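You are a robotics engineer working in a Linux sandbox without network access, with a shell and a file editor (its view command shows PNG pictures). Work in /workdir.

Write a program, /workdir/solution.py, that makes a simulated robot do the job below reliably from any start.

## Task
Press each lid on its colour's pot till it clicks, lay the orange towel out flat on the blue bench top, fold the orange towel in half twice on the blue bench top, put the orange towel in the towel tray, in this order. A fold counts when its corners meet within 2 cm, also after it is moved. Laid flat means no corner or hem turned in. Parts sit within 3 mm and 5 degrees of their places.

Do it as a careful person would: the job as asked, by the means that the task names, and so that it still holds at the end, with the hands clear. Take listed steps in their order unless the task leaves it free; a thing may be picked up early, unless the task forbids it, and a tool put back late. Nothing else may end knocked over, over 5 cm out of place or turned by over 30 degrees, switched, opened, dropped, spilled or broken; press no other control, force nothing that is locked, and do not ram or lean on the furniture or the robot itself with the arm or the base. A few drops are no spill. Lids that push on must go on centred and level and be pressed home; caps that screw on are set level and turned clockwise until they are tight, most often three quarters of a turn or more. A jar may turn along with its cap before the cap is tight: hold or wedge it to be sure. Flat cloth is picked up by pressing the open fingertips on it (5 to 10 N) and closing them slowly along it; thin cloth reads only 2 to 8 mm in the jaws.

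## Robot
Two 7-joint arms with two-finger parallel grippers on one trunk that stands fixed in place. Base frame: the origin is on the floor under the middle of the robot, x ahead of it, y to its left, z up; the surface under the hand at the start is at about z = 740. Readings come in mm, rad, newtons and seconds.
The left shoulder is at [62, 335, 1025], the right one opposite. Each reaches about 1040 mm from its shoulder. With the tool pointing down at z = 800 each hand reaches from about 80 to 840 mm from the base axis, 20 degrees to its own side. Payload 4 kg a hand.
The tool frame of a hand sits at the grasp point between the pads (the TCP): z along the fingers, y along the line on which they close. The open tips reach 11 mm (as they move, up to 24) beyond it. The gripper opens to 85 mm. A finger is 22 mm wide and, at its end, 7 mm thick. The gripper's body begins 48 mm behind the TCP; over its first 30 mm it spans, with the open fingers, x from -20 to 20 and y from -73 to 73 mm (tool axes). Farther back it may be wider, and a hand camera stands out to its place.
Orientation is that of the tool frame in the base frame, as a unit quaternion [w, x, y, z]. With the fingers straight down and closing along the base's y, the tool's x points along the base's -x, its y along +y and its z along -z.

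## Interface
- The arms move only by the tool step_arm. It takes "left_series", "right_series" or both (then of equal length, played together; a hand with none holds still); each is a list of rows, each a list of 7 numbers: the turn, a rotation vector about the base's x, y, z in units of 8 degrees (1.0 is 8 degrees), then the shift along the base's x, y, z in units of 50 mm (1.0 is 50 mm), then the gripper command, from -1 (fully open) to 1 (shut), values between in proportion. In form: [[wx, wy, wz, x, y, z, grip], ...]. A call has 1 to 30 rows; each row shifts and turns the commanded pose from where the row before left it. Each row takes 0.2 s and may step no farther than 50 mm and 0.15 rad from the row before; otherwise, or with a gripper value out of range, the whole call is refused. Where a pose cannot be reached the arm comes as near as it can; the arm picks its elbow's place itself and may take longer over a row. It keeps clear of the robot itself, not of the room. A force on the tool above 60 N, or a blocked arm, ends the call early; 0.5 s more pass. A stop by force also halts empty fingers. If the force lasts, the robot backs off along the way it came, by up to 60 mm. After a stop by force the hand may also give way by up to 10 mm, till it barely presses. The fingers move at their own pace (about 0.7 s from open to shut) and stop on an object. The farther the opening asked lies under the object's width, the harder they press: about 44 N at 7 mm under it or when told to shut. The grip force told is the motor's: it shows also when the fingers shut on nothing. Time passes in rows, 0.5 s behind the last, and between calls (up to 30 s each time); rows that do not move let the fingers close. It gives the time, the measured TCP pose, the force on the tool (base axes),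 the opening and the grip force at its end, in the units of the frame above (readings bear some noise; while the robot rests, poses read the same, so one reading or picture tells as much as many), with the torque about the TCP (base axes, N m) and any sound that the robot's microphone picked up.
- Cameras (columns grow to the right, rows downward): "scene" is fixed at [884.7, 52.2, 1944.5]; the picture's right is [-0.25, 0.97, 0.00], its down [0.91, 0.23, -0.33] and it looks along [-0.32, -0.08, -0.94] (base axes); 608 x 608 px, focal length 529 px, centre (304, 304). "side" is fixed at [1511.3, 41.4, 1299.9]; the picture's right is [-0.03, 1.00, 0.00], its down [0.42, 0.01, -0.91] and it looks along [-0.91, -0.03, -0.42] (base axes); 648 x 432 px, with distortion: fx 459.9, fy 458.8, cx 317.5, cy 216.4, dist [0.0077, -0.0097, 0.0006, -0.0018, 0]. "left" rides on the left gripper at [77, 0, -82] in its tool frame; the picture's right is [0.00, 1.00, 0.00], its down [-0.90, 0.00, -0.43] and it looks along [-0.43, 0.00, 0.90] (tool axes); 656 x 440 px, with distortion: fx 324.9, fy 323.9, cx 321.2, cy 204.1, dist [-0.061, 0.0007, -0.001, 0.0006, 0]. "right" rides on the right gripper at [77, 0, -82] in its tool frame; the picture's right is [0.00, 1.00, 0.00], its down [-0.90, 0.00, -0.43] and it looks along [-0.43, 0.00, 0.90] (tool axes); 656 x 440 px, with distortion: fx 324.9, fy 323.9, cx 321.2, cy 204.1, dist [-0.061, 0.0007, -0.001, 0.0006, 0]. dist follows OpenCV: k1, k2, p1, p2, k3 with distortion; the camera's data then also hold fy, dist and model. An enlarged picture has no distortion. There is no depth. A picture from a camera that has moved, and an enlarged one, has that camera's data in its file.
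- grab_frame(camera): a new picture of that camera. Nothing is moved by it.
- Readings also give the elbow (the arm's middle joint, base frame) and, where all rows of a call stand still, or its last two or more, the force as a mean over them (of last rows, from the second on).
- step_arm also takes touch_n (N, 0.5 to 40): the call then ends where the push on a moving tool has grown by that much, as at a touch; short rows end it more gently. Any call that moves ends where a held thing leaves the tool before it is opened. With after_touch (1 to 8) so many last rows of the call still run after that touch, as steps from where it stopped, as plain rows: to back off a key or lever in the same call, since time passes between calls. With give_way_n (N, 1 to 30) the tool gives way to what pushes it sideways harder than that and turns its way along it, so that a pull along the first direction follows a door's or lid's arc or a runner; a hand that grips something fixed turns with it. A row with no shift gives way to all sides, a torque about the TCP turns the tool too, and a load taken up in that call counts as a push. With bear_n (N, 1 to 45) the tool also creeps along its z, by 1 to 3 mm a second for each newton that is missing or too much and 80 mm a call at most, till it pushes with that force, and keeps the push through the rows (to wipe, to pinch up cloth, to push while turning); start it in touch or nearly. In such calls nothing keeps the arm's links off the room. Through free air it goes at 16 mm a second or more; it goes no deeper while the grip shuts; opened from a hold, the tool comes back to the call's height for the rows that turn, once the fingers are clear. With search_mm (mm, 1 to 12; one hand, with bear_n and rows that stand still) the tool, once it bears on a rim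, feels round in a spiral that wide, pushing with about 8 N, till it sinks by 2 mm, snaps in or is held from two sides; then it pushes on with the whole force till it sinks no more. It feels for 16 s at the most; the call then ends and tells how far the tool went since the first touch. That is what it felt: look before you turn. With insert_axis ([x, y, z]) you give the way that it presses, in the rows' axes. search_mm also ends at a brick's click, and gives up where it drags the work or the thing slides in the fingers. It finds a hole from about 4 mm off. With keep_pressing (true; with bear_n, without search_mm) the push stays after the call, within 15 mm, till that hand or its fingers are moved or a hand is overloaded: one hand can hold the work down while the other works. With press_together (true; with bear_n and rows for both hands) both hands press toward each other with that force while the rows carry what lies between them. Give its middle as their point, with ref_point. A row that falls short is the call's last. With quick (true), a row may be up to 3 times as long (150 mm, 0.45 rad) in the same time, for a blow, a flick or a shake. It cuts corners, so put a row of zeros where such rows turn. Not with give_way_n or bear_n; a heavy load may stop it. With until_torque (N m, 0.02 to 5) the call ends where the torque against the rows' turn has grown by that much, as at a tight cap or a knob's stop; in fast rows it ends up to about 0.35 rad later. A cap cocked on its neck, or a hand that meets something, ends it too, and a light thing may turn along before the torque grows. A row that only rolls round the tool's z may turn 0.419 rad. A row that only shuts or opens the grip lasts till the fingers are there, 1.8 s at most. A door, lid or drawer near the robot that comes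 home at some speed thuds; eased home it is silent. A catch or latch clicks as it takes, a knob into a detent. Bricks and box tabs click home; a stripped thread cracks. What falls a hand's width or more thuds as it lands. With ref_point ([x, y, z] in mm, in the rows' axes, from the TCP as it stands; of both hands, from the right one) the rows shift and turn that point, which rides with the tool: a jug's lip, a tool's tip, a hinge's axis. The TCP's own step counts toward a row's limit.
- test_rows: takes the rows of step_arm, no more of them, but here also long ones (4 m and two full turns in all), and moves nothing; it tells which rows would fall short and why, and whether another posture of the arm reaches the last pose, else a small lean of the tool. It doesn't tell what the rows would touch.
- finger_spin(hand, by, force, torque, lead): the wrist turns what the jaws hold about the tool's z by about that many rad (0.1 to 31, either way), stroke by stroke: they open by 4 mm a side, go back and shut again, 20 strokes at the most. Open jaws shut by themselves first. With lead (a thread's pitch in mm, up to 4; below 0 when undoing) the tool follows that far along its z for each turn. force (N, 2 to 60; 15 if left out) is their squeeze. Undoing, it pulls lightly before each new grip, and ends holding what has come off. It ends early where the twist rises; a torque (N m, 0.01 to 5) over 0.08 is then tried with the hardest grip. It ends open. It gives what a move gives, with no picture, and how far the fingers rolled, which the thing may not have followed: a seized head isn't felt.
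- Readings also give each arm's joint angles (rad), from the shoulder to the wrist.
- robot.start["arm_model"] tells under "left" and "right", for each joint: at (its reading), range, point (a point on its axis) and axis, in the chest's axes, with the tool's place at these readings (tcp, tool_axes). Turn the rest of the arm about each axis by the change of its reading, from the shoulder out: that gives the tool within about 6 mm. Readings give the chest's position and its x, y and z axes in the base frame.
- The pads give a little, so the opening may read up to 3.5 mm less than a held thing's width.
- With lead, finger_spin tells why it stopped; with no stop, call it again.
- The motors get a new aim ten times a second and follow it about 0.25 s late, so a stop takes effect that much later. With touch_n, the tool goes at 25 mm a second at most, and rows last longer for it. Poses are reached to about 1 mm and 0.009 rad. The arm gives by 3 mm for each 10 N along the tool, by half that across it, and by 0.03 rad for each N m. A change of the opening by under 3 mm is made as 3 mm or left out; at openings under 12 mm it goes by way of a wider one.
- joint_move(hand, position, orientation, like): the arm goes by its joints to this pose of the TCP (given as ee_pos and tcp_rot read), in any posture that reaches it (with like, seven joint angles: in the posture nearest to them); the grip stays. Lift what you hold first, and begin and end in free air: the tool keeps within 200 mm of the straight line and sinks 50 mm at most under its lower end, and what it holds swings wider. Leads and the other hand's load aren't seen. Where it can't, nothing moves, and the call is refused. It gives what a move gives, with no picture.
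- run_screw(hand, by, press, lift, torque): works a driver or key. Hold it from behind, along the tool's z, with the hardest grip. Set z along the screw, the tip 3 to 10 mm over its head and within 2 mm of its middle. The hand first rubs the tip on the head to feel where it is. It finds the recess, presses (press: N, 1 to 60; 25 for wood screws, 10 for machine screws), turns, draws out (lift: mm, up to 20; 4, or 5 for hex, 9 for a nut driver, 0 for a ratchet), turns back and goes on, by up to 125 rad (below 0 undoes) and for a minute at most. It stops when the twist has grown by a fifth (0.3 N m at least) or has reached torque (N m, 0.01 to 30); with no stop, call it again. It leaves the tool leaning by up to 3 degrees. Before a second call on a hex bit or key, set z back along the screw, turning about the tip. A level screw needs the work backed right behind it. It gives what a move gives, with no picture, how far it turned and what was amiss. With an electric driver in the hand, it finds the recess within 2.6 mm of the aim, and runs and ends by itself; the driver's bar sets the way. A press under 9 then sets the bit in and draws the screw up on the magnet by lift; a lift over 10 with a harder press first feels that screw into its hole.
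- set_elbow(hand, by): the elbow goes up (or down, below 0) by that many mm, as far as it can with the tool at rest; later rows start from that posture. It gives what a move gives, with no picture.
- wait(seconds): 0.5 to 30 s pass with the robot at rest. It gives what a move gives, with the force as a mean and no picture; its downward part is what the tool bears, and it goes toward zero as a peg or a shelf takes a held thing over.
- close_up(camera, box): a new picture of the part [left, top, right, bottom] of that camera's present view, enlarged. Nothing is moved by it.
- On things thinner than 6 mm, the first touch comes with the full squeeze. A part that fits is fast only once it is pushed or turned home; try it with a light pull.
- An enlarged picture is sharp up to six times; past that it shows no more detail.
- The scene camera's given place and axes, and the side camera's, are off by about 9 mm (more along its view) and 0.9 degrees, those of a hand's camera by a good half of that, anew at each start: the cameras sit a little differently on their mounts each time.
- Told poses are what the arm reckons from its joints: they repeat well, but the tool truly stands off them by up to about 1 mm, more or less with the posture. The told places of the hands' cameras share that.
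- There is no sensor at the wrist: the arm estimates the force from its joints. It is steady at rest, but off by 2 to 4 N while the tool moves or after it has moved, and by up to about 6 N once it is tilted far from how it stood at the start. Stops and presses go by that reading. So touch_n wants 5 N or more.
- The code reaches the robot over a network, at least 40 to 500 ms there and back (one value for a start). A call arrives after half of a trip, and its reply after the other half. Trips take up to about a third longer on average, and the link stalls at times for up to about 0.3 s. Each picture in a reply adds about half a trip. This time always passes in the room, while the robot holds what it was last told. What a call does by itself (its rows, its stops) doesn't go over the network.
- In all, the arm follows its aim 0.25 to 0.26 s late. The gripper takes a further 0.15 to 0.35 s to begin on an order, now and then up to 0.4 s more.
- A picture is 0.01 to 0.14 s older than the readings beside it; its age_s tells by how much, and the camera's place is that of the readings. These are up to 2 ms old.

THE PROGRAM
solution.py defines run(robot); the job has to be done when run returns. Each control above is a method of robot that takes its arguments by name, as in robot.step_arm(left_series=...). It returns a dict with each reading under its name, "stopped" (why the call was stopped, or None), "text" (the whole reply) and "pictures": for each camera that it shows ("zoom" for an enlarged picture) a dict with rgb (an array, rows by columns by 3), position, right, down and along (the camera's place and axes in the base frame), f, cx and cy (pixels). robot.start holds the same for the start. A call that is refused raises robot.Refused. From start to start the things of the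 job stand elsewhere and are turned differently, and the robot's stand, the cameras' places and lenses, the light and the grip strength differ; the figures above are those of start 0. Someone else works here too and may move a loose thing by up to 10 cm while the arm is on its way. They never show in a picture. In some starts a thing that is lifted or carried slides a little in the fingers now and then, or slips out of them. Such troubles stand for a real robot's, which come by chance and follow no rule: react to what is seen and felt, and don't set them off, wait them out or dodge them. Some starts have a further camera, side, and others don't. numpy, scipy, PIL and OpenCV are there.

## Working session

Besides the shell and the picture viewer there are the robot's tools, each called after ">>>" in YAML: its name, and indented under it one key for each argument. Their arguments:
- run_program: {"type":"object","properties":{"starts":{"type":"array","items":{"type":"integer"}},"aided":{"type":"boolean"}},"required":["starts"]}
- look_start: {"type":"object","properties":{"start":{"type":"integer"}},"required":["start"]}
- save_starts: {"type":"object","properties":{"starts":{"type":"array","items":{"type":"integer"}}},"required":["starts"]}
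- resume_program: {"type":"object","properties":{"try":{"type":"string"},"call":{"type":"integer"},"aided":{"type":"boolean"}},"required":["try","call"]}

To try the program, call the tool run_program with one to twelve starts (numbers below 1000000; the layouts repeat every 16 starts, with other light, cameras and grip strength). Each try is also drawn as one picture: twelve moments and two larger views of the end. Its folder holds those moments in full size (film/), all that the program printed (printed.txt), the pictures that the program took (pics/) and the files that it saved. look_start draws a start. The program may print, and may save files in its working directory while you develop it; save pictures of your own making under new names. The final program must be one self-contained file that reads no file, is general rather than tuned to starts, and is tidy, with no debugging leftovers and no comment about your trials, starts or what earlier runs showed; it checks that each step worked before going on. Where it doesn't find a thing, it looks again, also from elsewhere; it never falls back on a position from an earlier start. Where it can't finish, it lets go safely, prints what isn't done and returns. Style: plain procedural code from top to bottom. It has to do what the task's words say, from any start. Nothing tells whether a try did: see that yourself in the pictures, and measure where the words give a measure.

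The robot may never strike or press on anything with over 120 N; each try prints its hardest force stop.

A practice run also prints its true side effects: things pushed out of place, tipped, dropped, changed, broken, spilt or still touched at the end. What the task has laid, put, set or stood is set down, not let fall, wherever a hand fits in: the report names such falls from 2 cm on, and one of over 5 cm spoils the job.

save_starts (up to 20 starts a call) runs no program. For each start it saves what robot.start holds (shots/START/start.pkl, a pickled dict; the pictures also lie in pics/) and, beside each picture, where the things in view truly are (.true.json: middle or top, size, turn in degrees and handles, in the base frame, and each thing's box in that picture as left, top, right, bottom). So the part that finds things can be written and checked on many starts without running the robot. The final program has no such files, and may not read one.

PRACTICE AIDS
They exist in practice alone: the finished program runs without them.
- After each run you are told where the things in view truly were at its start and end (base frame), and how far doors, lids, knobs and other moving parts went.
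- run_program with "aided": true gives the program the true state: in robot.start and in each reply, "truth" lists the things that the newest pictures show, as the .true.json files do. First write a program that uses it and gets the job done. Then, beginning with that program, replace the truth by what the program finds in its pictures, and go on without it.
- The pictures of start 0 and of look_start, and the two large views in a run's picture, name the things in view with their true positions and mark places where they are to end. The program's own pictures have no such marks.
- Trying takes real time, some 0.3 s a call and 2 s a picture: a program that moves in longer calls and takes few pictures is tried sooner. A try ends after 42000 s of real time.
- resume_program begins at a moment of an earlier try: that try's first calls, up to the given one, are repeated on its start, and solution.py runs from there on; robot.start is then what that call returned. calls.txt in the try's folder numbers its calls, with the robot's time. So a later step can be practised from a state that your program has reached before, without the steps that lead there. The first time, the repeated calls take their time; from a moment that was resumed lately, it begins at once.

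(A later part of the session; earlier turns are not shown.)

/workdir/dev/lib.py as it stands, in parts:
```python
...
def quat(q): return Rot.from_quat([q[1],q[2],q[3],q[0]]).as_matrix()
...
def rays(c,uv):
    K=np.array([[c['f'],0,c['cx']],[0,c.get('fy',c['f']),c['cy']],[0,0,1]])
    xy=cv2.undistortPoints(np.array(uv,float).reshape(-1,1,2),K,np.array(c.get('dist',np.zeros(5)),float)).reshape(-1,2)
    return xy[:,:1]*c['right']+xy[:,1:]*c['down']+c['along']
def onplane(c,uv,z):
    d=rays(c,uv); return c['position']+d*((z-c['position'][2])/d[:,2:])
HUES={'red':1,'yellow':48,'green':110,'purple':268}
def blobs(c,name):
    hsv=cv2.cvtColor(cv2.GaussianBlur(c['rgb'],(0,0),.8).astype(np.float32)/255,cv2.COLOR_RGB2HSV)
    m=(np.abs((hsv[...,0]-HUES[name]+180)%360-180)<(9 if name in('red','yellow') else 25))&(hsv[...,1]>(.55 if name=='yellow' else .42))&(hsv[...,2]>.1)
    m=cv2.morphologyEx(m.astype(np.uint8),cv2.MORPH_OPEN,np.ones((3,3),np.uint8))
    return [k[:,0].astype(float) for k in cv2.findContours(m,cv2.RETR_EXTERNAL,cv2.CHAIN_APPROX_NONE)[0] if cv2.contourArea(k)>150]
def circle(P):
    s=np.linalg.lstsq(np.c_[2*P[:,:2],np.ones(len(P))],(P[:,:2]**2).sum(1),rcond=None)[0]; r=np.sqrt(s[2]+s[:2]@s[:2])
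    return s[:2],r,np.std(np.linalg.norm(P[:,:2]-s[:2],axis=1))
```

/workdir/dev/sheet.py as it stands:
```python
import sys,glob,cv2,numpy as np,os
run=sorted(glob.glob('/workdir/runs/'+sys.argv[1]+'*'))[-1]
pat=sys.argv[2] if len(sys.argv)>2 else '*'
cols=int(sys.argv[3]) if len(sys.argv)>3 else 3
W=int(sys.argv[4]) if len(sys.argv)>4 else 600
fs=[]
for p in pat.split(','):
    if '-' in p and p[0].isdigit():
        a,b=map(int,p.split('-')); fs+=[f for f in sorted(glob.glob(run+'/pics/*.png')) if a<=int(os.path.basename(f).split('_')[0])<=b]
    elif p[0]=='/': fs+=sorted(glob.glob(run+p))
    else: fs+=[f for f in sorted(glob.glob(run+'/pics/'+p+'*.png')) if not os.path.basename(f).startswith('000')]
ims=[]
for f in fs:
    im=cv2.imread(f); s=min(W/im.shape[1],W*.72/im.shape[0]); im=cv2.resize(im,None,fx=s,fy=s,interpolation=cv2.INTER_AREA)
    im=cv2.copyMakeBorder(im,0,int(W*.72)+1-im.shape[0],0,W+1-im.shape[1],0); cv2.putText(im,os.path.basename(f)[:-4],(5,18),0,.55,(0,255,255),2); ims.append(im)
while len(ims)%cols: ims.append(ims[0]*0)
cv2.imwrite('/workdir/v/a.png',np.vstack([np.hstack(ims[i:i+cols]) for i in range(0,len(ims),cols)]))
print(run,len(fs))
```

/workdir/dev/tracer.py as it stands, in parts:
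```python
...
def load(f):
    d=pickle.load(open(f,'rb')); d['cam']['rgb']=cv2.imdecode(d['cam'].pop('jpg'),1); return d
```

```bash
cd /workdir; for d in runs/006*; do echo $d $(stat -c '%y' $d/solution.py | cut -c12-19) $(stat -c '%y' $d/trace.txt| cut -c12-19); done; cat runs/006_start0/trace.txt | cut -c1-220
```

```text
runs/006_start0 01:10:04 01:13:23
runs/006_start1 01:09:01 01:11:51
runs/006_start10 01:09:02 01:12:34
runs/006_start12 01:10:06 01:13:26
runs/006_start13 01:10:05 01:13:18
runs/006_start14 01:09:01 01:12:55
runs/006_start2 01:09:00 01:12:44
runs/006_start4 01:10:03 01:13:26
runs/006_start5 01:09:00 01:12:39
runs/006_start6 01:10:06 01:13:34
runs/006_start7 01:09:01 01:12:49
runs/006_start9 01:10:05 01:13:15
1 joint_move  {'hand': 'left', 'position': [480.0, 250.0, 1050.0]} t=8.5 real=21
     l [480.1, 250.4, 1050.2] F=[0.3, -1.3, -0.4] w=85.0 g=0.0 q=[0.3, 0.3, 0.2, 1.5, -0.0, 1.4, -0.1]
     red pot lid ([600.0, -494.0, 746.0], 0)
     yellow pot lid ([489.0, -548.0, 746.0], 0)
     green pot lid ([332.0, -488.0, 746.0], 0)
     purple pot lid ([433.0, -651.0, 746.0], 0)
     towel [[536, -58, 741], [634, -135, 743], [642, -44, 741], [527, 131, 741]] open=0.31 top=807.0
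2 joint_move  {'hand': 'right', 'position': [485.0, -420.0, 1000.0]} t=17.4 real=42
     r [484.8, -419.7, 1000.3] F=[0.1, -0.9, 1.4] w=85.0 g=0.1 q=[-0.0, 0.3, 0.2, 1.6, -0.1, 1.2, 0.3]
3 close_up  {'camera': 'right', 'box': [110, 180, 530, 400]}
4 close_up  {'camera': 'left', 'box': [110, 180, 530, 400]}
5 step_arm go {'right_series': 13} t=21.2 real=51
     r [525.8, -375.6, 896.9] F=[-1.2, -1.1, 2.5] w=85.0 g=0.0 q=[0.6, 0.6, 0.7, 1.7, -0.0, 0.9, -1.6]
6 grab_frame  {'camera': 'right'}
7 step_arm go {'right_series': 13} t=24.9 real=60
     r [481.7, -420.3, 978.0] F=[0.6, 0.6, 0.1] w=85.0 g=0.1 q=[-0.4, 0.2, -0.1, 2.0, -0.1, 0.6, 0.3]
8 grab_frame  {'camera': 'right'}
9 step_arm go {'right_series': 13} t=28.5 real=70
     r [525.1, -464.9, 896.5] F=[0.0, 0.5, 1.3] w=85.0 g=0.2 q=[-0.8, 0.7, -0.6, 1.5, 0.0, 1.1, 1.9]
10 grab_frame  {'camera': 'right'}
11 step_arm go {'right_series': 5} t=30.6 real=75
     r [525.3, -353.9, 905.2] F=[0.0, 0.3, 0.9] w=85.0 g=0.1 q=[-0.3, 0.5, -0.4, 1.7, 0.3, 1.0, 1.3]
12 grab_frame  {'camera': 'right'}
13 step_arm go {'right_series': 24} t=35.6 real=88
     r [523.9, -452.5, 905.4] F=[0.3, 0.5, 0.9] w=85.0 g=0.0 q=[-0.9, 1.5, -2.1, 1.6, 1.5, 2.1, 3.1]
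     !! right hand out of reach, approached as far as the arm can: row 18 (row 18: joint 6, 7 at its end (1 is at the shoulder); short by 6.0 mm and 0.14 rad)
14 grab_frame  {'camera': 'right'}
## red [(array([ 401.13952222, -404.38103312]), np.float64(19.554775797665695), np.float64(0.19877761965279098))]
## red [(array([ 398.28615643, -395.14831557]), np.float64(19.43040818682104), np.float64(0.21081049895319148))]
## yellow [(array([ 481.77617489, -404.66056292]), np.float64(19.285335090207578), np.float64(0.18338332714480274))]
## yellow [(array([ 478.35923339, -396.16597573]), np.float64(18.778084547466825), np.float64(0.5601501837045529))]
## green [(array([ 562.20767188, -404.63433249]), np.float64(19.041228350649046), np.float64(0.1962863143811568))]
## green [(array([ 559.02805456, -395.51817938]), np.float64(19.076081984821734), np.float64(0.18615595844138974))]
## purple [(array([ 642.22785369, -404.98962039]), np.float64(19.029310080902142), np.float64(0.21269594392607474))]
## purple [(array([ 639.79621159, -395.71731089]), np.float64(19.282715904350713), np.float64(0.20270552611855394))]
## {'red': array([ 399.71283932, -399.76467435]), 'yellow': array([ 480.06770414, -400.41326932]), 'green': array([ 560.61786322, -400.07625594]), 'purple': array([ 641.01203264, -400.35346564])}
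15 step_arm go {'right_series': 9} t=37.3 real=93
     r [523.6, -451.1, 904.5] F=[0.8, 0.2, 0.6] w=82.2 g=0.1 q=[-0.9, 1.5, -2.1, 1.6, 1.5, 2.0, 3.1]
     !! right hand out of reach, approached as far as the arm can: row 1 (row 1: joint 6, 7 at its end (1 is at the shoulder); short by 13.0 mm and 0.122 rad)
16 close_up  {'camera': 'right', 'box': [110, 60, 530, 340]}
17 step_arm go {'right_series': 10} t=38.9 real=97
     r [523.6, -451.1, 904.5] F=[0.4, 0.6, 0.8] w=64.4 g=0.0 q=[-0.9, 1.5, -2.1, 1.6, 1.5, 2.0, 3.1]
     !! right hand out of reach, approached as far as the arm can: row 1 (row 1: joint 6, 7 at its end (1 is at the shoulder); short by 18.0 mm and 0.087 rad)
18 step_arm go {'right_series': 9} t=40.6 real=100
     r [524.9, -451.9, 901.9] F=[0.4, 1.1, 0.6] w=0.0 g=33.6 q=[-0.9, 1.5, -2.1, 1.6, 1.5, 2.0, 3.1]
     !! right hand out of reach, approached as far as the arm can: row 1 (row 1: joint 6, 7 at its end (1 is at the shoulder); short by 33.0 mm and 0.0 rad)
19 close_up  {'camera': 'right', 'box': [110, 60, 530, 340]}
20 step_arm go<mv {'right_series': 17} t=44.9 real=112
     r [398.8, -398.9, 810.6] F=[0.8, 0.3, 1.5] w=0.0 g=34.1 q=[-1.0, 1.5, -1.8, 2.2, 1.4, 1.7, 2.7]
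21 step_arm go<mv {'right_series': 9, 'touch_n': 6} t=46.1 real=115
     r [399.0, -398.8, 810.6] F=[0.4, 0.2, 1.8] w=0.0 g=33.8 q=[-1.0, 1.5, -1.8, 2.2, 1.4, 1.7, 2.7]
     !! stopped in row 3 (right hand): the force on the tool changed by as much as was asked; the commanded pose now lies on the row's line, as far along as the tool got
22 step_arm go<mv {'right_series': 2} t=47.2 real=119
     r [398.9, -398.8, 810.5] F=[-1.0, 0.3, 11.0] w=0.0 g=33.2 q=[-1.0, 1.5, -1.8, 2.2, 1.4, 1.7, 2.7]
23 step_arm go<mv {'right_series': 2} t=48.3 real=121
     r [399.0, -398.7, 810.5] F=[-2.4, 0.3, 18.3] w=0.0 g=33.9 q=[-1.0, 1.5, -1.8, 2.2, 1.4, 1.7, 2.7]
24 step_arm go<mv {'right_series': 2} t=49.3 real=125
     r [399.0, -398.7, 810.5] F=[-3.9, 0.6, 27.9] w=0.0 g=34.1 q=[-1.0, 1.5, -1.8, 2.2, 1.4, 1.7, 2.7]
25 step_arm go<mv {'right_series': 2} t=50.4 real=127
     r [399.0, -398.7, 810.4] F=[-5.2, 0.7, 35.4] w=0.0 g=33.9 q=[-1.0, 1.5, -1.8, 2.2, 1.4, 1.7, 2.7]
26 step_arm go<mv {'right_series': 2} t=51.5 real=130
     r [399.0, -398.6, 810.4] F=[-6.7, 0.6, 44.7] w=0.0 g=33.8 q=[-1.0, 1.5, -1.8, 2.2, 1.4, 1.7, 2.7]
27 step_arm go<mv {'right_series': 1} t=54.0 real=135
     r [399.1, -399.6, 810.8] F=[-0.3, 0.8, 1.0] w=64.0 g=0.0 q=[-1.0, 1.5, -1.8, 2.2, 1.4, 1.7, 2.7]
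28 step_arm go<mv {'right_series': 2} t=55.1 real=137
     r [398.7, -398.8, 843.1] F=[0.2, 1.0, 0.1] w=64.0 g=0.1 q=[-1.0, 1.4, -1.9, 2.1, 1.3, 1.7, 2.7]
29 close_up  {'camera': 'right', 'box': [110, 60, 530, 340]}
30 step_arm go<mv {'right_series': 2} t=56.5 real=141
     r [398.3, -398.9, 903.3] F=[0.1, 0.6, -0.4] w=64.0 g=0.0 q=[-1.0, 1.3, -2.0, 2.1, 1.2, 1.7, 2.7]
31 step_arm go {'right_series': 17} t=58.0 real=144
     r [413.6, -423.6, 902.2] F=[0.1, 0.5, 0.9] w=64.0 g=0.2 q=[-1.0, 1.5, -2.2, 2.0, 1.3, 2.0, 3.1]
     !! right hand out of reach, approached as far as the arm can: row 3 (row 3: joint 6, 7 at its end (1 is at the shoulder); short by 6.0 mm and 0.052 rad)
32 close_up  {'camera': 'right', 'box': [110, 60, 530, 340]}
33 step_arm go {'right_series': 13} t=59.1 real=148
     r [413.4, -422.2, 901.3] F=[0.4, 0.2, 0.9] w=64.0 g=0.1 q=[-1.0, 1.5, -2.2, 2.0, 1.3, 2.0, 3.1]
     !! right hand out of reach, approached as far as the arm can: row 1 (row 1: joint 6, 7 at its end (1 is at the shoulder); short by 17.0 mm and 0.14 rad)
34 step_arm go {'right_series': 9} t=60.6 real=150
     r [413.4, -423.5, 900.0] F=[0.4, 0.4, 1.2] w=0.0 g=33.4 q=[-1.0, 1.5, -2.2, 2.0, 1.3, 2.0, 3.1]
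     !! right hand out of reach, approached as far as the arm can: row 1 (row 1: joint 6, 7 at its end (1 is at the shoulder); short by 38.0 mm and 0.0 rad)
35 close_up  {'camera': 'right', 'box': [110, 60, 530, 340]}
36 step_arm go<mv {'right_series': 12} t=62.3 real=154
     r [429.0, -415.8, 877.6] F=[0.5, 0.6, 1.8] w=0.0 g=33.2 q=[-0.9, 1.6, -2.2, 2.0, 1.4, 2.0, 3.1]
     !! right hand out of reach, approached as far as the arm can: row 4 (row 4: joint 6, 7 at its end (1 is at the shoulder); short by 10.0 mm and 0.0 rad)
37 step_arm go<mv {'right_series': 30, 'touch_n': 6} t=65.6 real=160
     r [439.8, -410.8, 857.7] F=[-1.2, -0.8, 1.8] w=0.0 g=33.3 q=[-0.9, 1.6, -2.1, 2.0, 1.4, 2.0, 3.1]
     !! right hand out of reach, approached as far as the arm can: row 13 (row 13: joint 6, 7 at its end (1 is at the shoulder); short by 3.0 mm and 0.0 rad)
38 step_arm go<mv {'right_series': 2} t=66.7 real=163
     r [439.7, -410.9, 854.2] F=[-0.3, -0.9, 1.7] w=0.0 g=33.7 q=[-0.9, 1.7, -2.1, 2.0, 1.4, 2.1, 3.1]
39 step_arm go<mv {'right_series': 2} t=67.8 real=165
     r [439.8, -410.8, 850.2] F=[-0.4, -0.8, 1.5] w=0.0 g=33.4 q=[-0.9, 1.7, -2.1, 2.0, 1.4, 2.0, 3.1]
40 step_arm go<mv {'right_series': 2} t=68.8 real=167
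     r [439.7, -410.5, 846.6] F=[-0.4, -0.8, 1.7] w=0.0 g=33.6 q=[-0.9, 1.7, -2.1, 2.0, 1.4, 2.0, 3.1]
41 step_arm go<mv {'right_series': 2} t=69.9 real=169
     r [439.8, -410.7, 843.5] F=[-0.7, -0.4, 2.3] w=0.0 g=33.6 q=[-0.9, 1.7, -2.1, 2.0, 1.5, 2.0, 3.1]
42 step_arm go<mv {'right_series': 2} t=71.0 real=171
     r [439.7, -410.7, 839.8] F=[-0.6, -0.4, 2.6] w=0.0 g=32.9 q=[-0.9, 1.7, -2.1, 2.0, 1.5, 2.1, 3.1]
43 step_arm go<mv {'right_series': 1} t=72.6 real=174
     r [439.6, -410.5, 839.9] F=[-0.7, -0.6, 1.3] w=64.0 g=0.0 q=[-0.9, 1.7, -2.1, 2.0, 1.5, 2.0, 3.1]
44 step_arm go<mv {'right_series': 2} t=73.7 real=176
     r [439.8, -410.0, 890.0] F=[0.7, 0.8, -0.6] w=64.0 g=0.1 q=[-0.9, 1.6, -2.2, 2.0, 1.4, 2.1, 3.1]
45 close_up  {'camera': 'right', 'box': [110, 60, 530, 340]}
46 step_arm go<mv {'right_series': 2} t=75.0 real=179
     r [438.4, -409.6, 939.3] F=[0.4, 0.6, -0.3] w=64.0 g=0.2 q=[-0.9, 1.4, -2.2, 1.9, 1.3, 2.1, 3.1]
     !! right hand out of reach, approached as far as the arm can: row 2 (row 2: joint 6, 7 at its end (1 is at the shoulder); short by 11.0 mm and 0.0 rad)
47 step_arm go<mv {'right_series': 12} t=75.9 real=181
     r [438.4, -409.6, 938.7] F=[0.4, 0.7, -0.2] w=64.0 g=0.1 q=[-0.9, 1.4, -2.2, 1.9, 1.3, 2.1, 3.1]
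     !! right hand out of reach, approached as far as the arm can: row 1 (row 1: joint 6, 7 at its end (1 is at the shoulder); short by 25.0 mm and 0.14 rad)
48 step_arm go {'left_series': 14} t=79.9 real=188
     l [518.0, -212.1, 961.6] F=[1.2, -2.3, -0.5] w=85.0 g=0.1 q=[0.9, 1.2, 0.4, 0.0, -0.4, 1.8, -2.2]
     !! left hand out of reach, approached as far as the arm can: row 11 (row 11: joint 4 at its end (1 is at the shoulder); short by 6.0 mm and 0.017 rad)
49 grab_frame  {'camera': 'left'}
50 step_arm go {'left_series': 9} t=81.8 real=193
     l [516.6, -213.0, 961.1] F=[0.3, -0.7, 1.6] w=85.0 g=0.1 q=[0.9, 1.2, 0.4, 0.0, -0.5, 1.8, -2.0]
     !! left hand out of reach, approached as far as the arm can: row 2 (row 2: joint 4 at its end (1 is at the shoulder); short by 3.0 mm and 0.122 rad)
51 grab_frame  {'camera': 'left'}
52 step_arm go {'left_series': 5} t=84.0 real=197
     l [524.2, -264.3, 898.5] F=[-1.1, -1.5, 1.4] w=85.0 g=0.1 q=[0.9, 1.0, 0.3, 0.8, -0.7, 1.1, -2.1]
53 grab_frame  {'camera': 'left'}
```

```bash
cd /workdir; cat > dev/calib.py <<'E'
import sys,glob; sys.path.insert(0,'/workdir/dev')
from lib import *; from tracer import load
from scipy.optimize import least_squares
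from scipy.ndimage import map_coordinates
def fix(c,st,h,m):
    R=quat(st[h+'_tcp_rot']); A=Rot.from_rotvec(R@m[3:]).as_matrix(); c=dict(c)
    c['position']=c['position']+R@m[:3]
    for k in('right','down','along'): c[k]=A@c[k]
    return c
out={}
for run in sorted(glob.glob('/workdir/runs/006*')):
    S_=[load(f) for f in sorted(glob.glob(run+'/shot*'))]
    V=S_[2:7]; b=[t for t in V[0]['truth'] if 'bench' in t['name']][0]['top']; ys=b[1]-300
    obs=[];P0=[]
    for i,n in enumerate(HUES):
        e=[]
        for v in V:
            for k in blobs(v['cam'],n):
                q=circle(onplane(v['cam'],k,786))
                if abs(q[0][1]-ys)<25 and 17<q[1]<21 and q[2]<.4: obs.append((i,v,k[::3])); e.append(q[0])
        P0.append(np.mean(e,0))
    def res(x):
        r=[x[:3]/5*.3,x[3:6]/.008*.3]
        for i,v,k in obs:
            q=circle(onplane(fix(v['cam'],v['state'],'right',x[:6]),k,x[6])); r+= [q[0]-x[8+2*i:10+2*i],[3*(q[1]-x[7])]]
        return np.concatenate(r)
    x0=np.r_[np.zeros(6),786,19,np.ravel(P0)]
    s=least_squares(lambda x:np.r_[res(x),(x[6]-786.3)*3],x0,x_scale=np.r_[1,1,1,.003,.003,.003,np.ones(10)])
    x=s.x; print(run[-7:],len(obs),'t',np.round(x[:3],1),'r',np.round(np.degrees(x[3:6]),2),'z,r',np.round(x[6:8],2),'rms',round(s.fun.std(),2),np.round(x[8:].reshape(4,2)-[b[0]-350,ys],1).tolist())
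    out[run]=(x,S_[0])
pickle.dump(out,open('/workdir/dev/calib.pkl','wb'))
E
python3 dev/calib.py; python3 dev/sheet.py 006_start4 '*' 4 490
```

```text
_start0 15 t [-7.   2.4  9.9] r [ 0.12 -0.32  0.44] z,r [786.28  17.8 ] rms 0.4 [[78.6, -0.3], [153.4, -1.1], [228.4, -1.8], [303.4, -2.5]]
_start1 18 t [ 7.9 -5.8  3.9] r [-0.07  0.34  0.75] z,r [786.2   17.83] rms 0.67 [[75.9, 2.5], [151.5, 1.0], [226.5, 0.0], [302.1, -1.4]]
/workdir/runs/006_start4 16
numpy/_core/fromnumeric.py:3860: RuntimeWarning: Mean of empty slice.
  return _methods._mean(a, axis=axis, dtype=dtype,
numpy/_core/_methods.py:144: RuntimeWarning: invalid value encountered in scalar divide
  ret = ret.dtype.type(ret / rcount)
Traceback (most recent call last):
  File "/workdir/dev/calib.py", line 27, in <module>
    x0=np.r_[np.zeros(6),786,19,np.ravel(P0)]
                                ~~~~~~~~^^^^
ValueError: setting an array element with a sequence. The requested array has an inhomogeneous shape after 1 dimensions. The detected shape was (4,) + inhomogeneous part.
```

View /workdir/v/a.png

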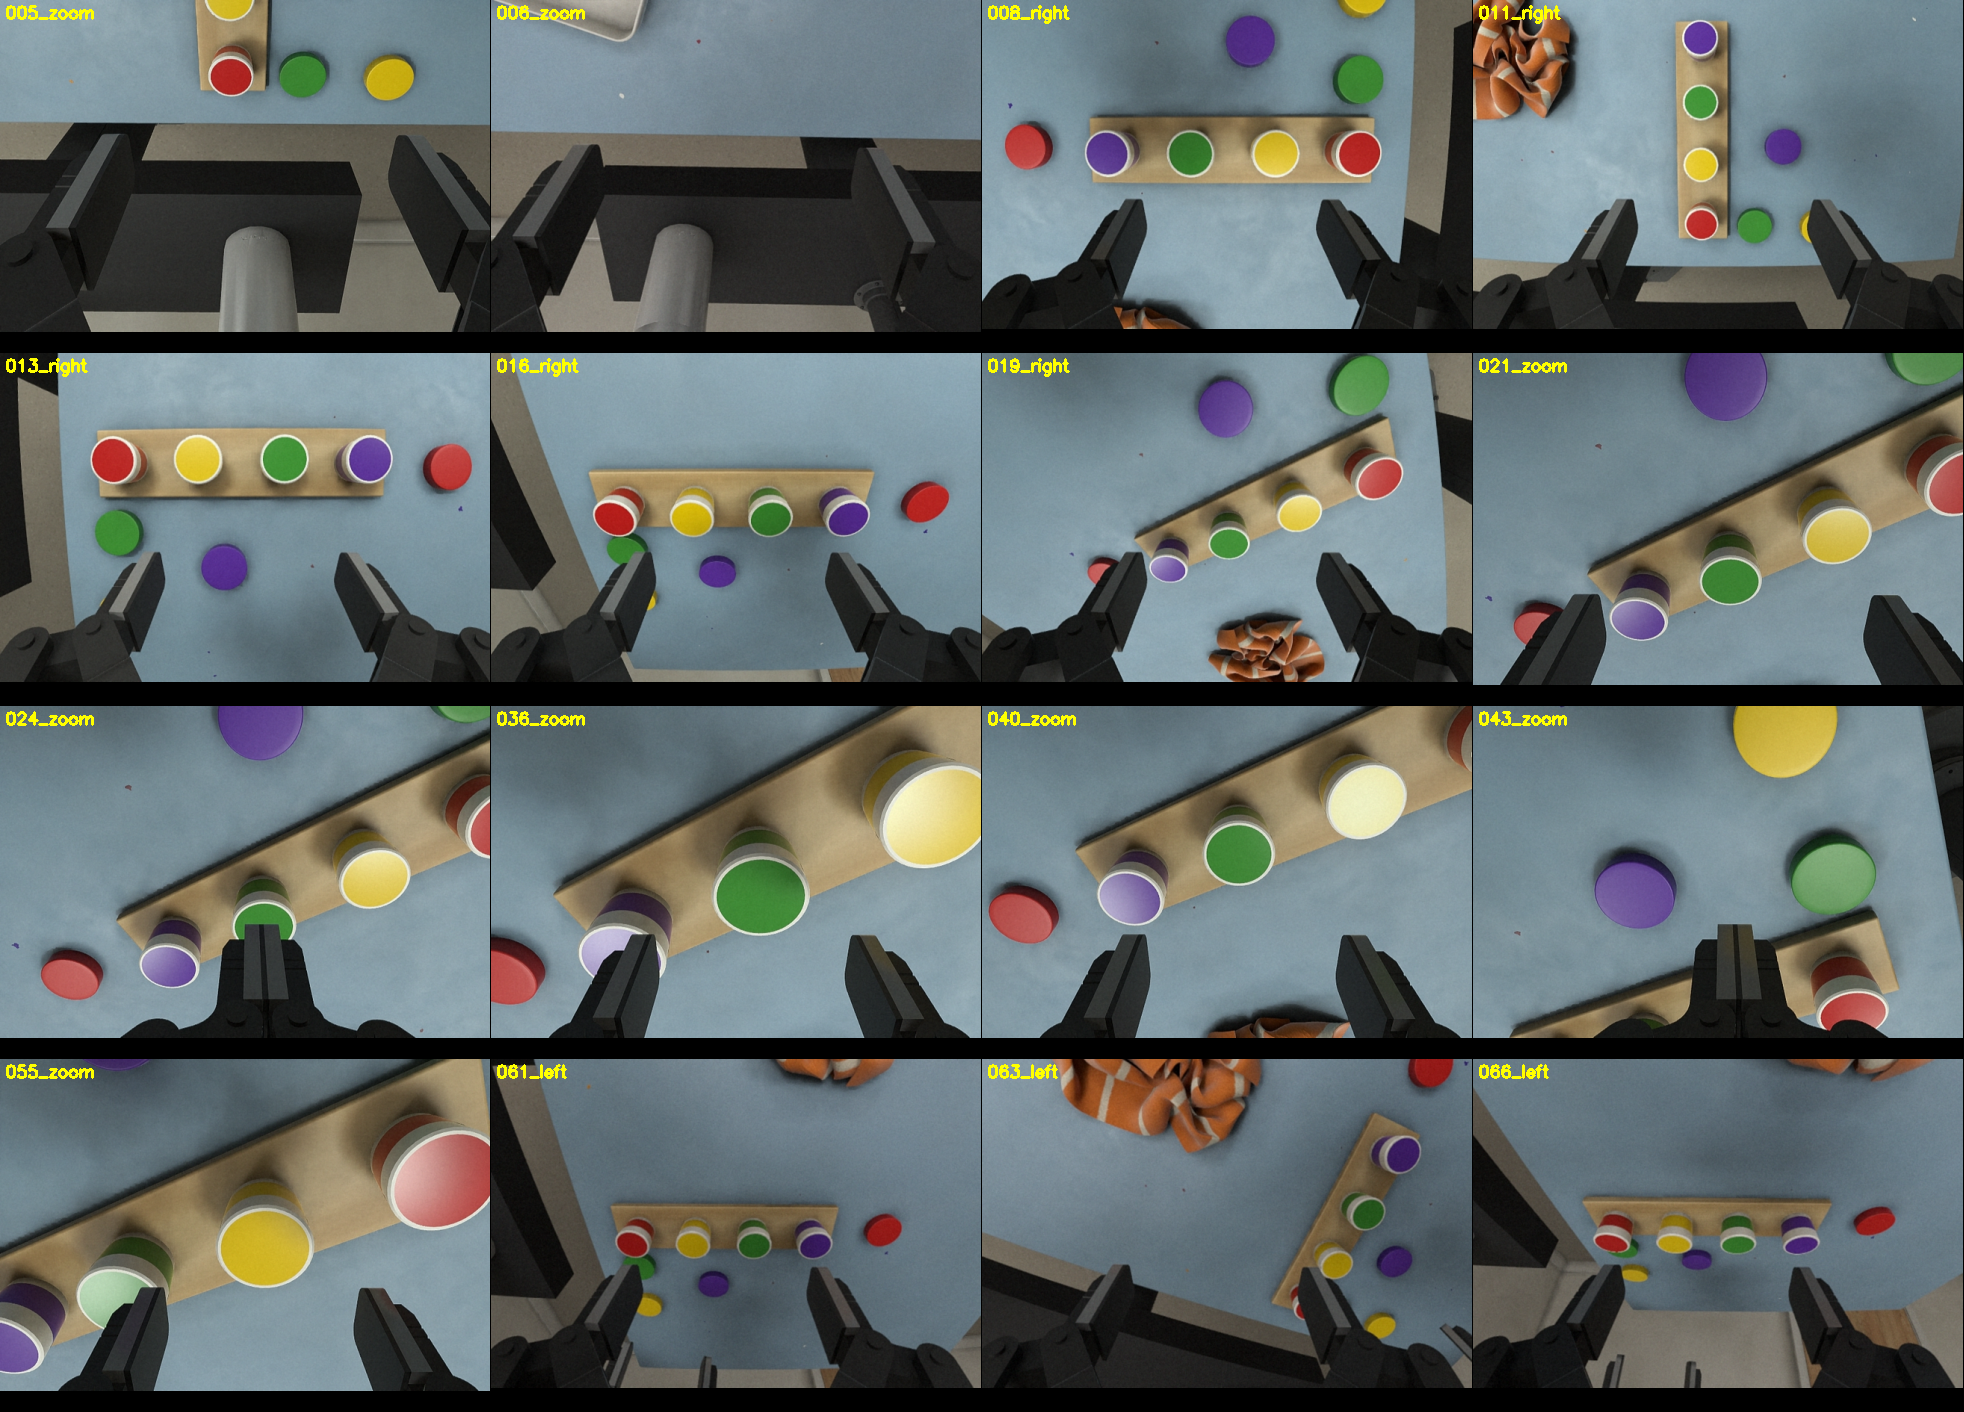

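```bash
cd /workdir; cat > dev/calib.py <<'E'
import sys,glob; sys.path.insert(0,'/workdir/dev')
from lib import *; from tracer import load
from scipy.optimize import least_squares
def fix(c,st,h,m):
    R=quat(st[h+'_tcp_rot']); A=Rot.from_rotvec(R@m[3:]).as_matrix(); c=dict(c)
    c['position']=c['position']+R@m[:3]
    for k in('right','down','along'): c[k]=A@c[k]
    return c
def cen(P):
    m=cv2.moments(np.float32(P[:,:2]-P[0,:2])); return np.array([m['m10'],m['m01']])/m['m00']+P[0,:2],np.sqrt(m['m00']/np.pi)
out={}
for run in sorted(glob.glob('/workdir/runs/006*')):
    S_=[load(f) for f in sorted(glob.glob(run+'/shot*'))]
    V=S_[2:7]; b=[t for t in V[0]['truth'] if 'bench' in t['name']][0]['top']; ys=b[1]-300
    obs=[];P0=[];lob=[]
    for i,n in enumerate(HUES):
        e=[]
        for v in V:
            L=[t for t in v['truth'] if t['name']==n+' pot lid']
            for k in blobs(v['cam'],n):
                q=circle(onplane(v['cam'],k,780))
                if abs(q[0][1]-ys)<45 and 17<q[1]<21 and q[2]<.4: obs.append((i,v,k[::3])); e.append(q[0])
                P=onplane(v['cam'],k,746); q=circle(P)
                if L and np.linalg.norm(q[0]-L[0]['centre'][:2])<20 and 24<q[1]<28 and q[2]<1.2 and k.min()>2 and k[:,0].max()<653: lob.append((np.array(L[0]['centre'][:2]),v,k))
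        P0.append(np.mean(e,0))
    def res(x):
        r=[x[:3]/5*.3,x[3:6]/.008*.3]
        for i,v,k in obs:
            q=circle(onplane(fix(v['cam'],v['state'],'right',x[:6]),k,x[6])); r+= [q[0]-x[8+2*i:10+2*i],[(q[1]-x[7])]]
        for p,v,k in lob: r.append(.7*(cen(onplane(fix(v['cam'],v['state'],'right',x[:6]),k,746))[0]-p))
        return np.concatenate(r)
    x0=np.r_[np.zeros(6),786,19,np.ravel(P0)]
    s=least_squares(res,x0,x_scale=np.r_[1,1,1,.003,.003,.003,np.ones(10)],loss='soft_l1')
    x=s.x; print(run[-7:],len(obs),len(lob),'t',np.round(x[:3],1),'r',np.round(np.degrees(x[3:6]),2),'z,r',np.round(x[6:8],2),'rms',round(s.fun.std(),2),np.round(x[8:].reshape(4,2)-[b[0]-350,ys],1).tolist())
    out[run]=(x,V[0])
pickle.dump(out,open('/workdir/dev/calib.pkl','wb'))
E
python3 dev/calib.py; grep -h -A1 "touch_n" runs/006*/trace.txt | grep " r " | cut -c1-70
```

```text
_start0 15 7 t [-6.7  2.5 11.4] r [ 0.22 -0.51  0.22] z,r [785.42  17.78] rms 0.27 [[78.6, -0.9], [153.4, -1.5], [228.3, -1.7], [303.1, -2.1]]
_start1 18 7 t [ 6.9 -6.9  4.2] r [ 0.18  0.57 -0.46] z,r [785.03  17.85] rms 0.48 [[75.6, -0.2], [151.3, 0.0], [226.6, 0.7], [302.2, 0.9]]
start10 17 2 t [  6.8  -8.  -12.2] r [-0.19 -0.01  0.07] z,r [786.76  18.12] rms 0.24 [[75.7, 1.4], [151.6, 0.9], [227.4, 0.6], [303.4, 0.2]]
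start12 16 3 t [-8.7 -1.8  2.6] r [-0.4   0.45 -0.39] z,r [785.9   17.79] rms 0.27 [[76.4, -0.7], [151.7, -0.6], [227.1, -0.3], [302.2, -0.1]]
start13 17 6 t [ 2.   2.8 -2.4] r [-0.55 -0.46  0.31] z,r [786.12  18.03] rms 0.29 [[77.9, 1.0], [153.7, 0.2], [229.3, -0.4], [304.9, -1.1]]
start14 17 5 t [ 2.4  0.  -1.5] r [ 0.45 -0.33 -0.1 ] z,r [785.95  17.81] rms 0.21 [[76.3, 0.2], [152.0, -0.1], [227.5, -0.1], [303.2, -0.3]]
_start2 17 1 t [ 3.8 -0.2 -8.8] r [-0.08 -0.09  0.3 ] z,r [785.41  17.89] rms 0.21 [[78.4, 1.5], [154.2, 0.7], [230.0, 0.4], [305.7, -0.4]]
_start4 18 6 t [ 0.7 -2.9  0.8] r [ 0.32 -0.19  0.68] z,r [785.87  18.14] rms 0.31 [[77.7, 0.4], [153.5, -0.7], [229.2, -1.1], [305.0, -2.0]]
_start5 16 6 t [-0.7 -2.7 21.4] r [ 0.25 -0.39 -0.14] z,r [785.45  17.97] rms 0.3 [[75.5, -1.3], [151.1, -0.9], [226.5, -0.3], [302.1, 0.3]]
_start6 18 7 t [-1.9 -3.  12.4] r [ 0.36 -0.27  0.01] z,r [785.76  18.1 ] rms 0.34 [[76.3, 0.6], [152.1, 0.1], [227.8, 0.2], [303.9, -0.1]]
_start7 18 6 t [-8.  -0.8  9.2] r [ 0.37 -0.41 -0.07] z,r [785.34  17.69] rms 0.29 [[76.6, -1.8], [151.3, -1.6], [226.0, -1.1], [300.7, -0.8]]
_start9 15 5 t [ 8.9 -4.1 -2.4] r [ 0.13 -0.23  0.77] z,r [785.9   17.67] rms 0.3 [[78.2, 0.6], [153.5, -0.3], [228.9, -0.7], [304.3, -1.5]]
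     r [399.0, -398.8, 810.6] F=[0.4, 0.2, 1.8] w=0.0 g=33.8 q=[-1.0, 
     r [439.8, -410.8, 857.7] F=[-1.2, -0.8, 1.8] w=0.0 g=33.3 q=[-0.9
     r [446.3, -282.3, 825.0] F=[-1.9, 1.4, -0.5] w=0.0 g=30.1 q=[-0.5
     r [461.0, -349.8, 810.8] F=[-0.1, 0.7, -2.0] w=0.0 g=25.8 q=[-0.9
     r [519.5, -347.7, 858.5] F=[-1.2, -1.2, -1.9] w=0.0 g=25.4 q=[-0.
     r [452.1, -350.0, 810.9] F=[1.0, -0.1, 1.0] w=0.0 g=19.3 q=[-0.9,
     r [504.6, -354.6, 894.1] F=[-0.3, 0.1, 1.6] w=0.0 g=21.1 q=[-0.7,
     r [458.4, -450.5, 811.2] F=[-0.2, -0.5, 0.9] w=0.0 g=34.0 q=[-1.1
     r [519.0, -451.2, 820.5] F=[-0.4, -0.9, -1.3] w=0.0 g=35.7 q=[-0.
     r [519.0, -451.1, 820.4] F=[-0.4, -1.0, -1.4] w=0.0 g=36.1 q=[-0.
     r [356.1, -399.5, 811.1] F=[-0.5, 0.6, 0.8] w=0.0 g=19.0 q=[-1.1,
     r [423.1, -401.8, 810.7] F=[0.3, 0.3, -1.2] w=0.0 g=16.0 q=[-0.9,
     r [412.5, -251.0, 810.9] F=[0.8, -3.0, 0.1] w=0.0 g=20.1 q=[-0.6,
     r [474.6, -248.4, 848.1] F=[0.9, -1.4, -0.9] w=0.0 g=19.6 q=[-0.5
     r [509.3, -303.7, 810.1] F=[-0.4, 0.0, 0.6] w=0.0 g=18.6 q=[-0.7,
     r [432.5, -301.6, 810.6] F=[-0.1, -0.4, -1.3] w=0.0 g=16.8 q=[-0.
     r [341.8, -348.5, 810.6] F=[1.6, -0.7, -0.2] w=0.0 g=25.4 q=[-0.9
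     r [369.2, -372.6, 862.9] F=[0.0, -0.7, 2.1] w=0.0 g=27.0 q=[-0.8,
     r [347.5, -298.7, 810.9] F=[0.4, 2.9, 3.1] w=0.0 g=20.3 q=[-0.8, 
     r [429.2, -298.1, 810.7] F=[0.9, 1.8, 3.1] w=0.0 g=18.1 q=[-0.7, 
     r [398.3, -299.8, 810.9] F=[0.6, -1.4, 0.8] w=0.0 g=28.0 q=[-0.8,
     r [468.9, -303.6, 833.0] F=[0.5, 0.2, 1.3] w=0.0 g=27.8 q=[-0.6, 
     r [409.7, -400.8, 810.7] F=[-0.2, 0.0, 1.2] w=0.0 g=18.6 q=[-1.0,
     r [465.7, -396.2, 862.5] F=[-1.5, 1.0, 1.6] w=0.0 g=19.5 q=[-0.8,
```

```bash
cd /workdir; cat > dev/calib2.py <<'E'
import sys,glob; sys.path.insert(0,'/workdir/dev')
from lib import *; from tracer import load
from scipy.optimize import least_squares
exec(open('/workdir/dev/calib.py').read().split('out={}')[0])
out=pickle.load(open('/workdir/dev/calib.pkl','rb'))
def tips(c):
    v=cv2.resize(c['rgb'].max(2).astype(np.float32),None,fx=4,fy=4,interpolation=cv2.INTER_CUBIC); v=cv2.GaussianBlur(v,(0,0),2)
    o=[]
    for a,b in((100,260),(390,550)):
        w=v[225*4:315*4,a*4:b*4]; lo=np.percentile(w,3); m=(w<lo+(np.median(w)-lo)*.58).astype(np.uint8)
        n,l,st,_=cv2.connectedComponentsWithStats(m); k=1+np.argmax(st[1:,4]); m=l==k
        r=np.argmax(m.sum(1)>40); cols=np.nonzero(m[r+20])[0]
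        o.append([(cols.mean()+.5)/4-.5+a,r/4-.5+225])
    return np.array(o)
D=[]
for run,(x,v) in out.items():
    S_=[load(f) for f in sorted(glob.glob(run+'/shot*'))]
    v=S_[5]; uv=tips(v['cam']); c=fix(v['cam'],v['state'],'right',x[:6]); R=quat(v['state']['right_tcp_rot']); p=np.array(v['state']['right_ee_pos'])
    d=rays(c,uv)@R; o=(c['position']-p)@R; P=o+d*((11-o[2])/d[:,2:]); print(run[-7:],np.round(P[:,:2].ravel(),1),end=' | ')
    # left camera from the pots
    obs=[]
    for w in S_[-3:]:
        for i,n in enumerate(HUES):
            for k in blobs(w['cam'],n):
                q=circle(onplane(w['cam'],k,786))
                if np.linalg.norm(q[0]-x[8+2*i:10+2*i])<35 and 16<q[1]<21 and q[2]<.5: obs.append((i,w,k[::2]))
    def res(m):
        return np.concatenate([m[:3]/7*.4,m[3:]/.006*.4]+[circle(onplane(fix(w['cam'],w['state'],'left',m),k,x[6]))[0]-x[8+2*i:10+2*i] for i,w,k in obs])
    s=least_squares(res,np.zeros(6),x_scale=[1,1,1,.003,.003,.003]); m=s.x
    v=S_[-3]; uv=tips(v['cam']); c=fix(v['cam'],v['state'],'left',m); R=quat(v['state']['left_tcp_rot']); p=np.array(v['state']['left_ee_pos'])
    d=rays(c,uv)@R; o=(c['position']-p)@R; P=o+d*((11-o[2])/d[:,2:]); print(len(obs),np.round(m[:3],1),np.round(np.degrees(m[3:]),2),round(s.fun.std(),2),np.round(P[:,:2].ravel(),1))
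E
python3 dev/calib2.py
```

```text
_start0 [  7.9 -41.9   7.   44.1] | 7 [2.  0.4 3.4] [-0.72 -0.41 -0.03] 0.4 [ 10.2 -73.8  18.   44.5]
_start1 [ 29.9 -78.4  10.   42.7] | 7 [-4.2  1.3  5.4] [0.63 0.08 0.17] 0.37 [ 10.  -44.2   9.7  42.6]
start10 [ 26.  -88.3   7.7  45.3] | 8 [ 2.5 -1.  -4.5] [ 0.09  0.21 -0.26] 0.17 [  6.6 -46.    7.3  44.8]
start12 [  6.4 -44.1   6.3  43.9] | 9 [-7.6 -5.4  6.2] [-0.17 -0.55 -0.56] 0.31 [  8.6 -45.8  17.3  43.2]
start13 [ 13.8 -73.7   8.9  45.6] | 2 [ 4.7 -0.7 -9.1] [-0.17 -0.18  0.04] 0.22 [  9.8 -84.    5.4  43.2]
start14 [  8.2 -44.8   8.5  39.5] | 6 [ 3.5  3.3 -0.3] [-0.33 -0.46  0.29] 0.28 [ 17.9 -72.3   8.5  45.2]
_start2 [ 24.2 -78.5   8.6  44.5] | 8 [6.  1.7 4.2] [ 0.19 -0.8   0.3 ] 0.66 [ 12.6 -41.1  13.   44.8]
_start4 [ 17.8 -46.8   6.4  45.8] | 8 [ 4.7  3.6 -2.1] [ 0.19  0.48 -0.75] 0.63 [  6.5 -43.8   7.1  45.4]
_start5 [ 18.7 -65.2  35.8  23.3] | 8 [-7.2 -1.7  6.8] [-0.19  0.38  1.02] 0.68 [  6.5 -45.4   6.   43.3]
_start6 [ 17.  -72.4   9.2  43.1] | 8 [ 2.4 -4.1  3. ] [-0.41  0.   -0.23] 0.35 [ 10.2 -43.6  10.2  45. ]
_start7 [  8.  -43.6   8.3  41.7] | 5 [-6.6  0.2 -0.8] [-0.68 -0.13  0.71] 0.59 [  8.2 -44.1   7.9  45.3]
_start9 [ 33.  -79.    8.1  45.3] | 8 [-0.6  1.4 10. ] [-0.36  0.16  0.3 ] 0.26 [ 13.2 -67.2   9.6  43.7]
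```

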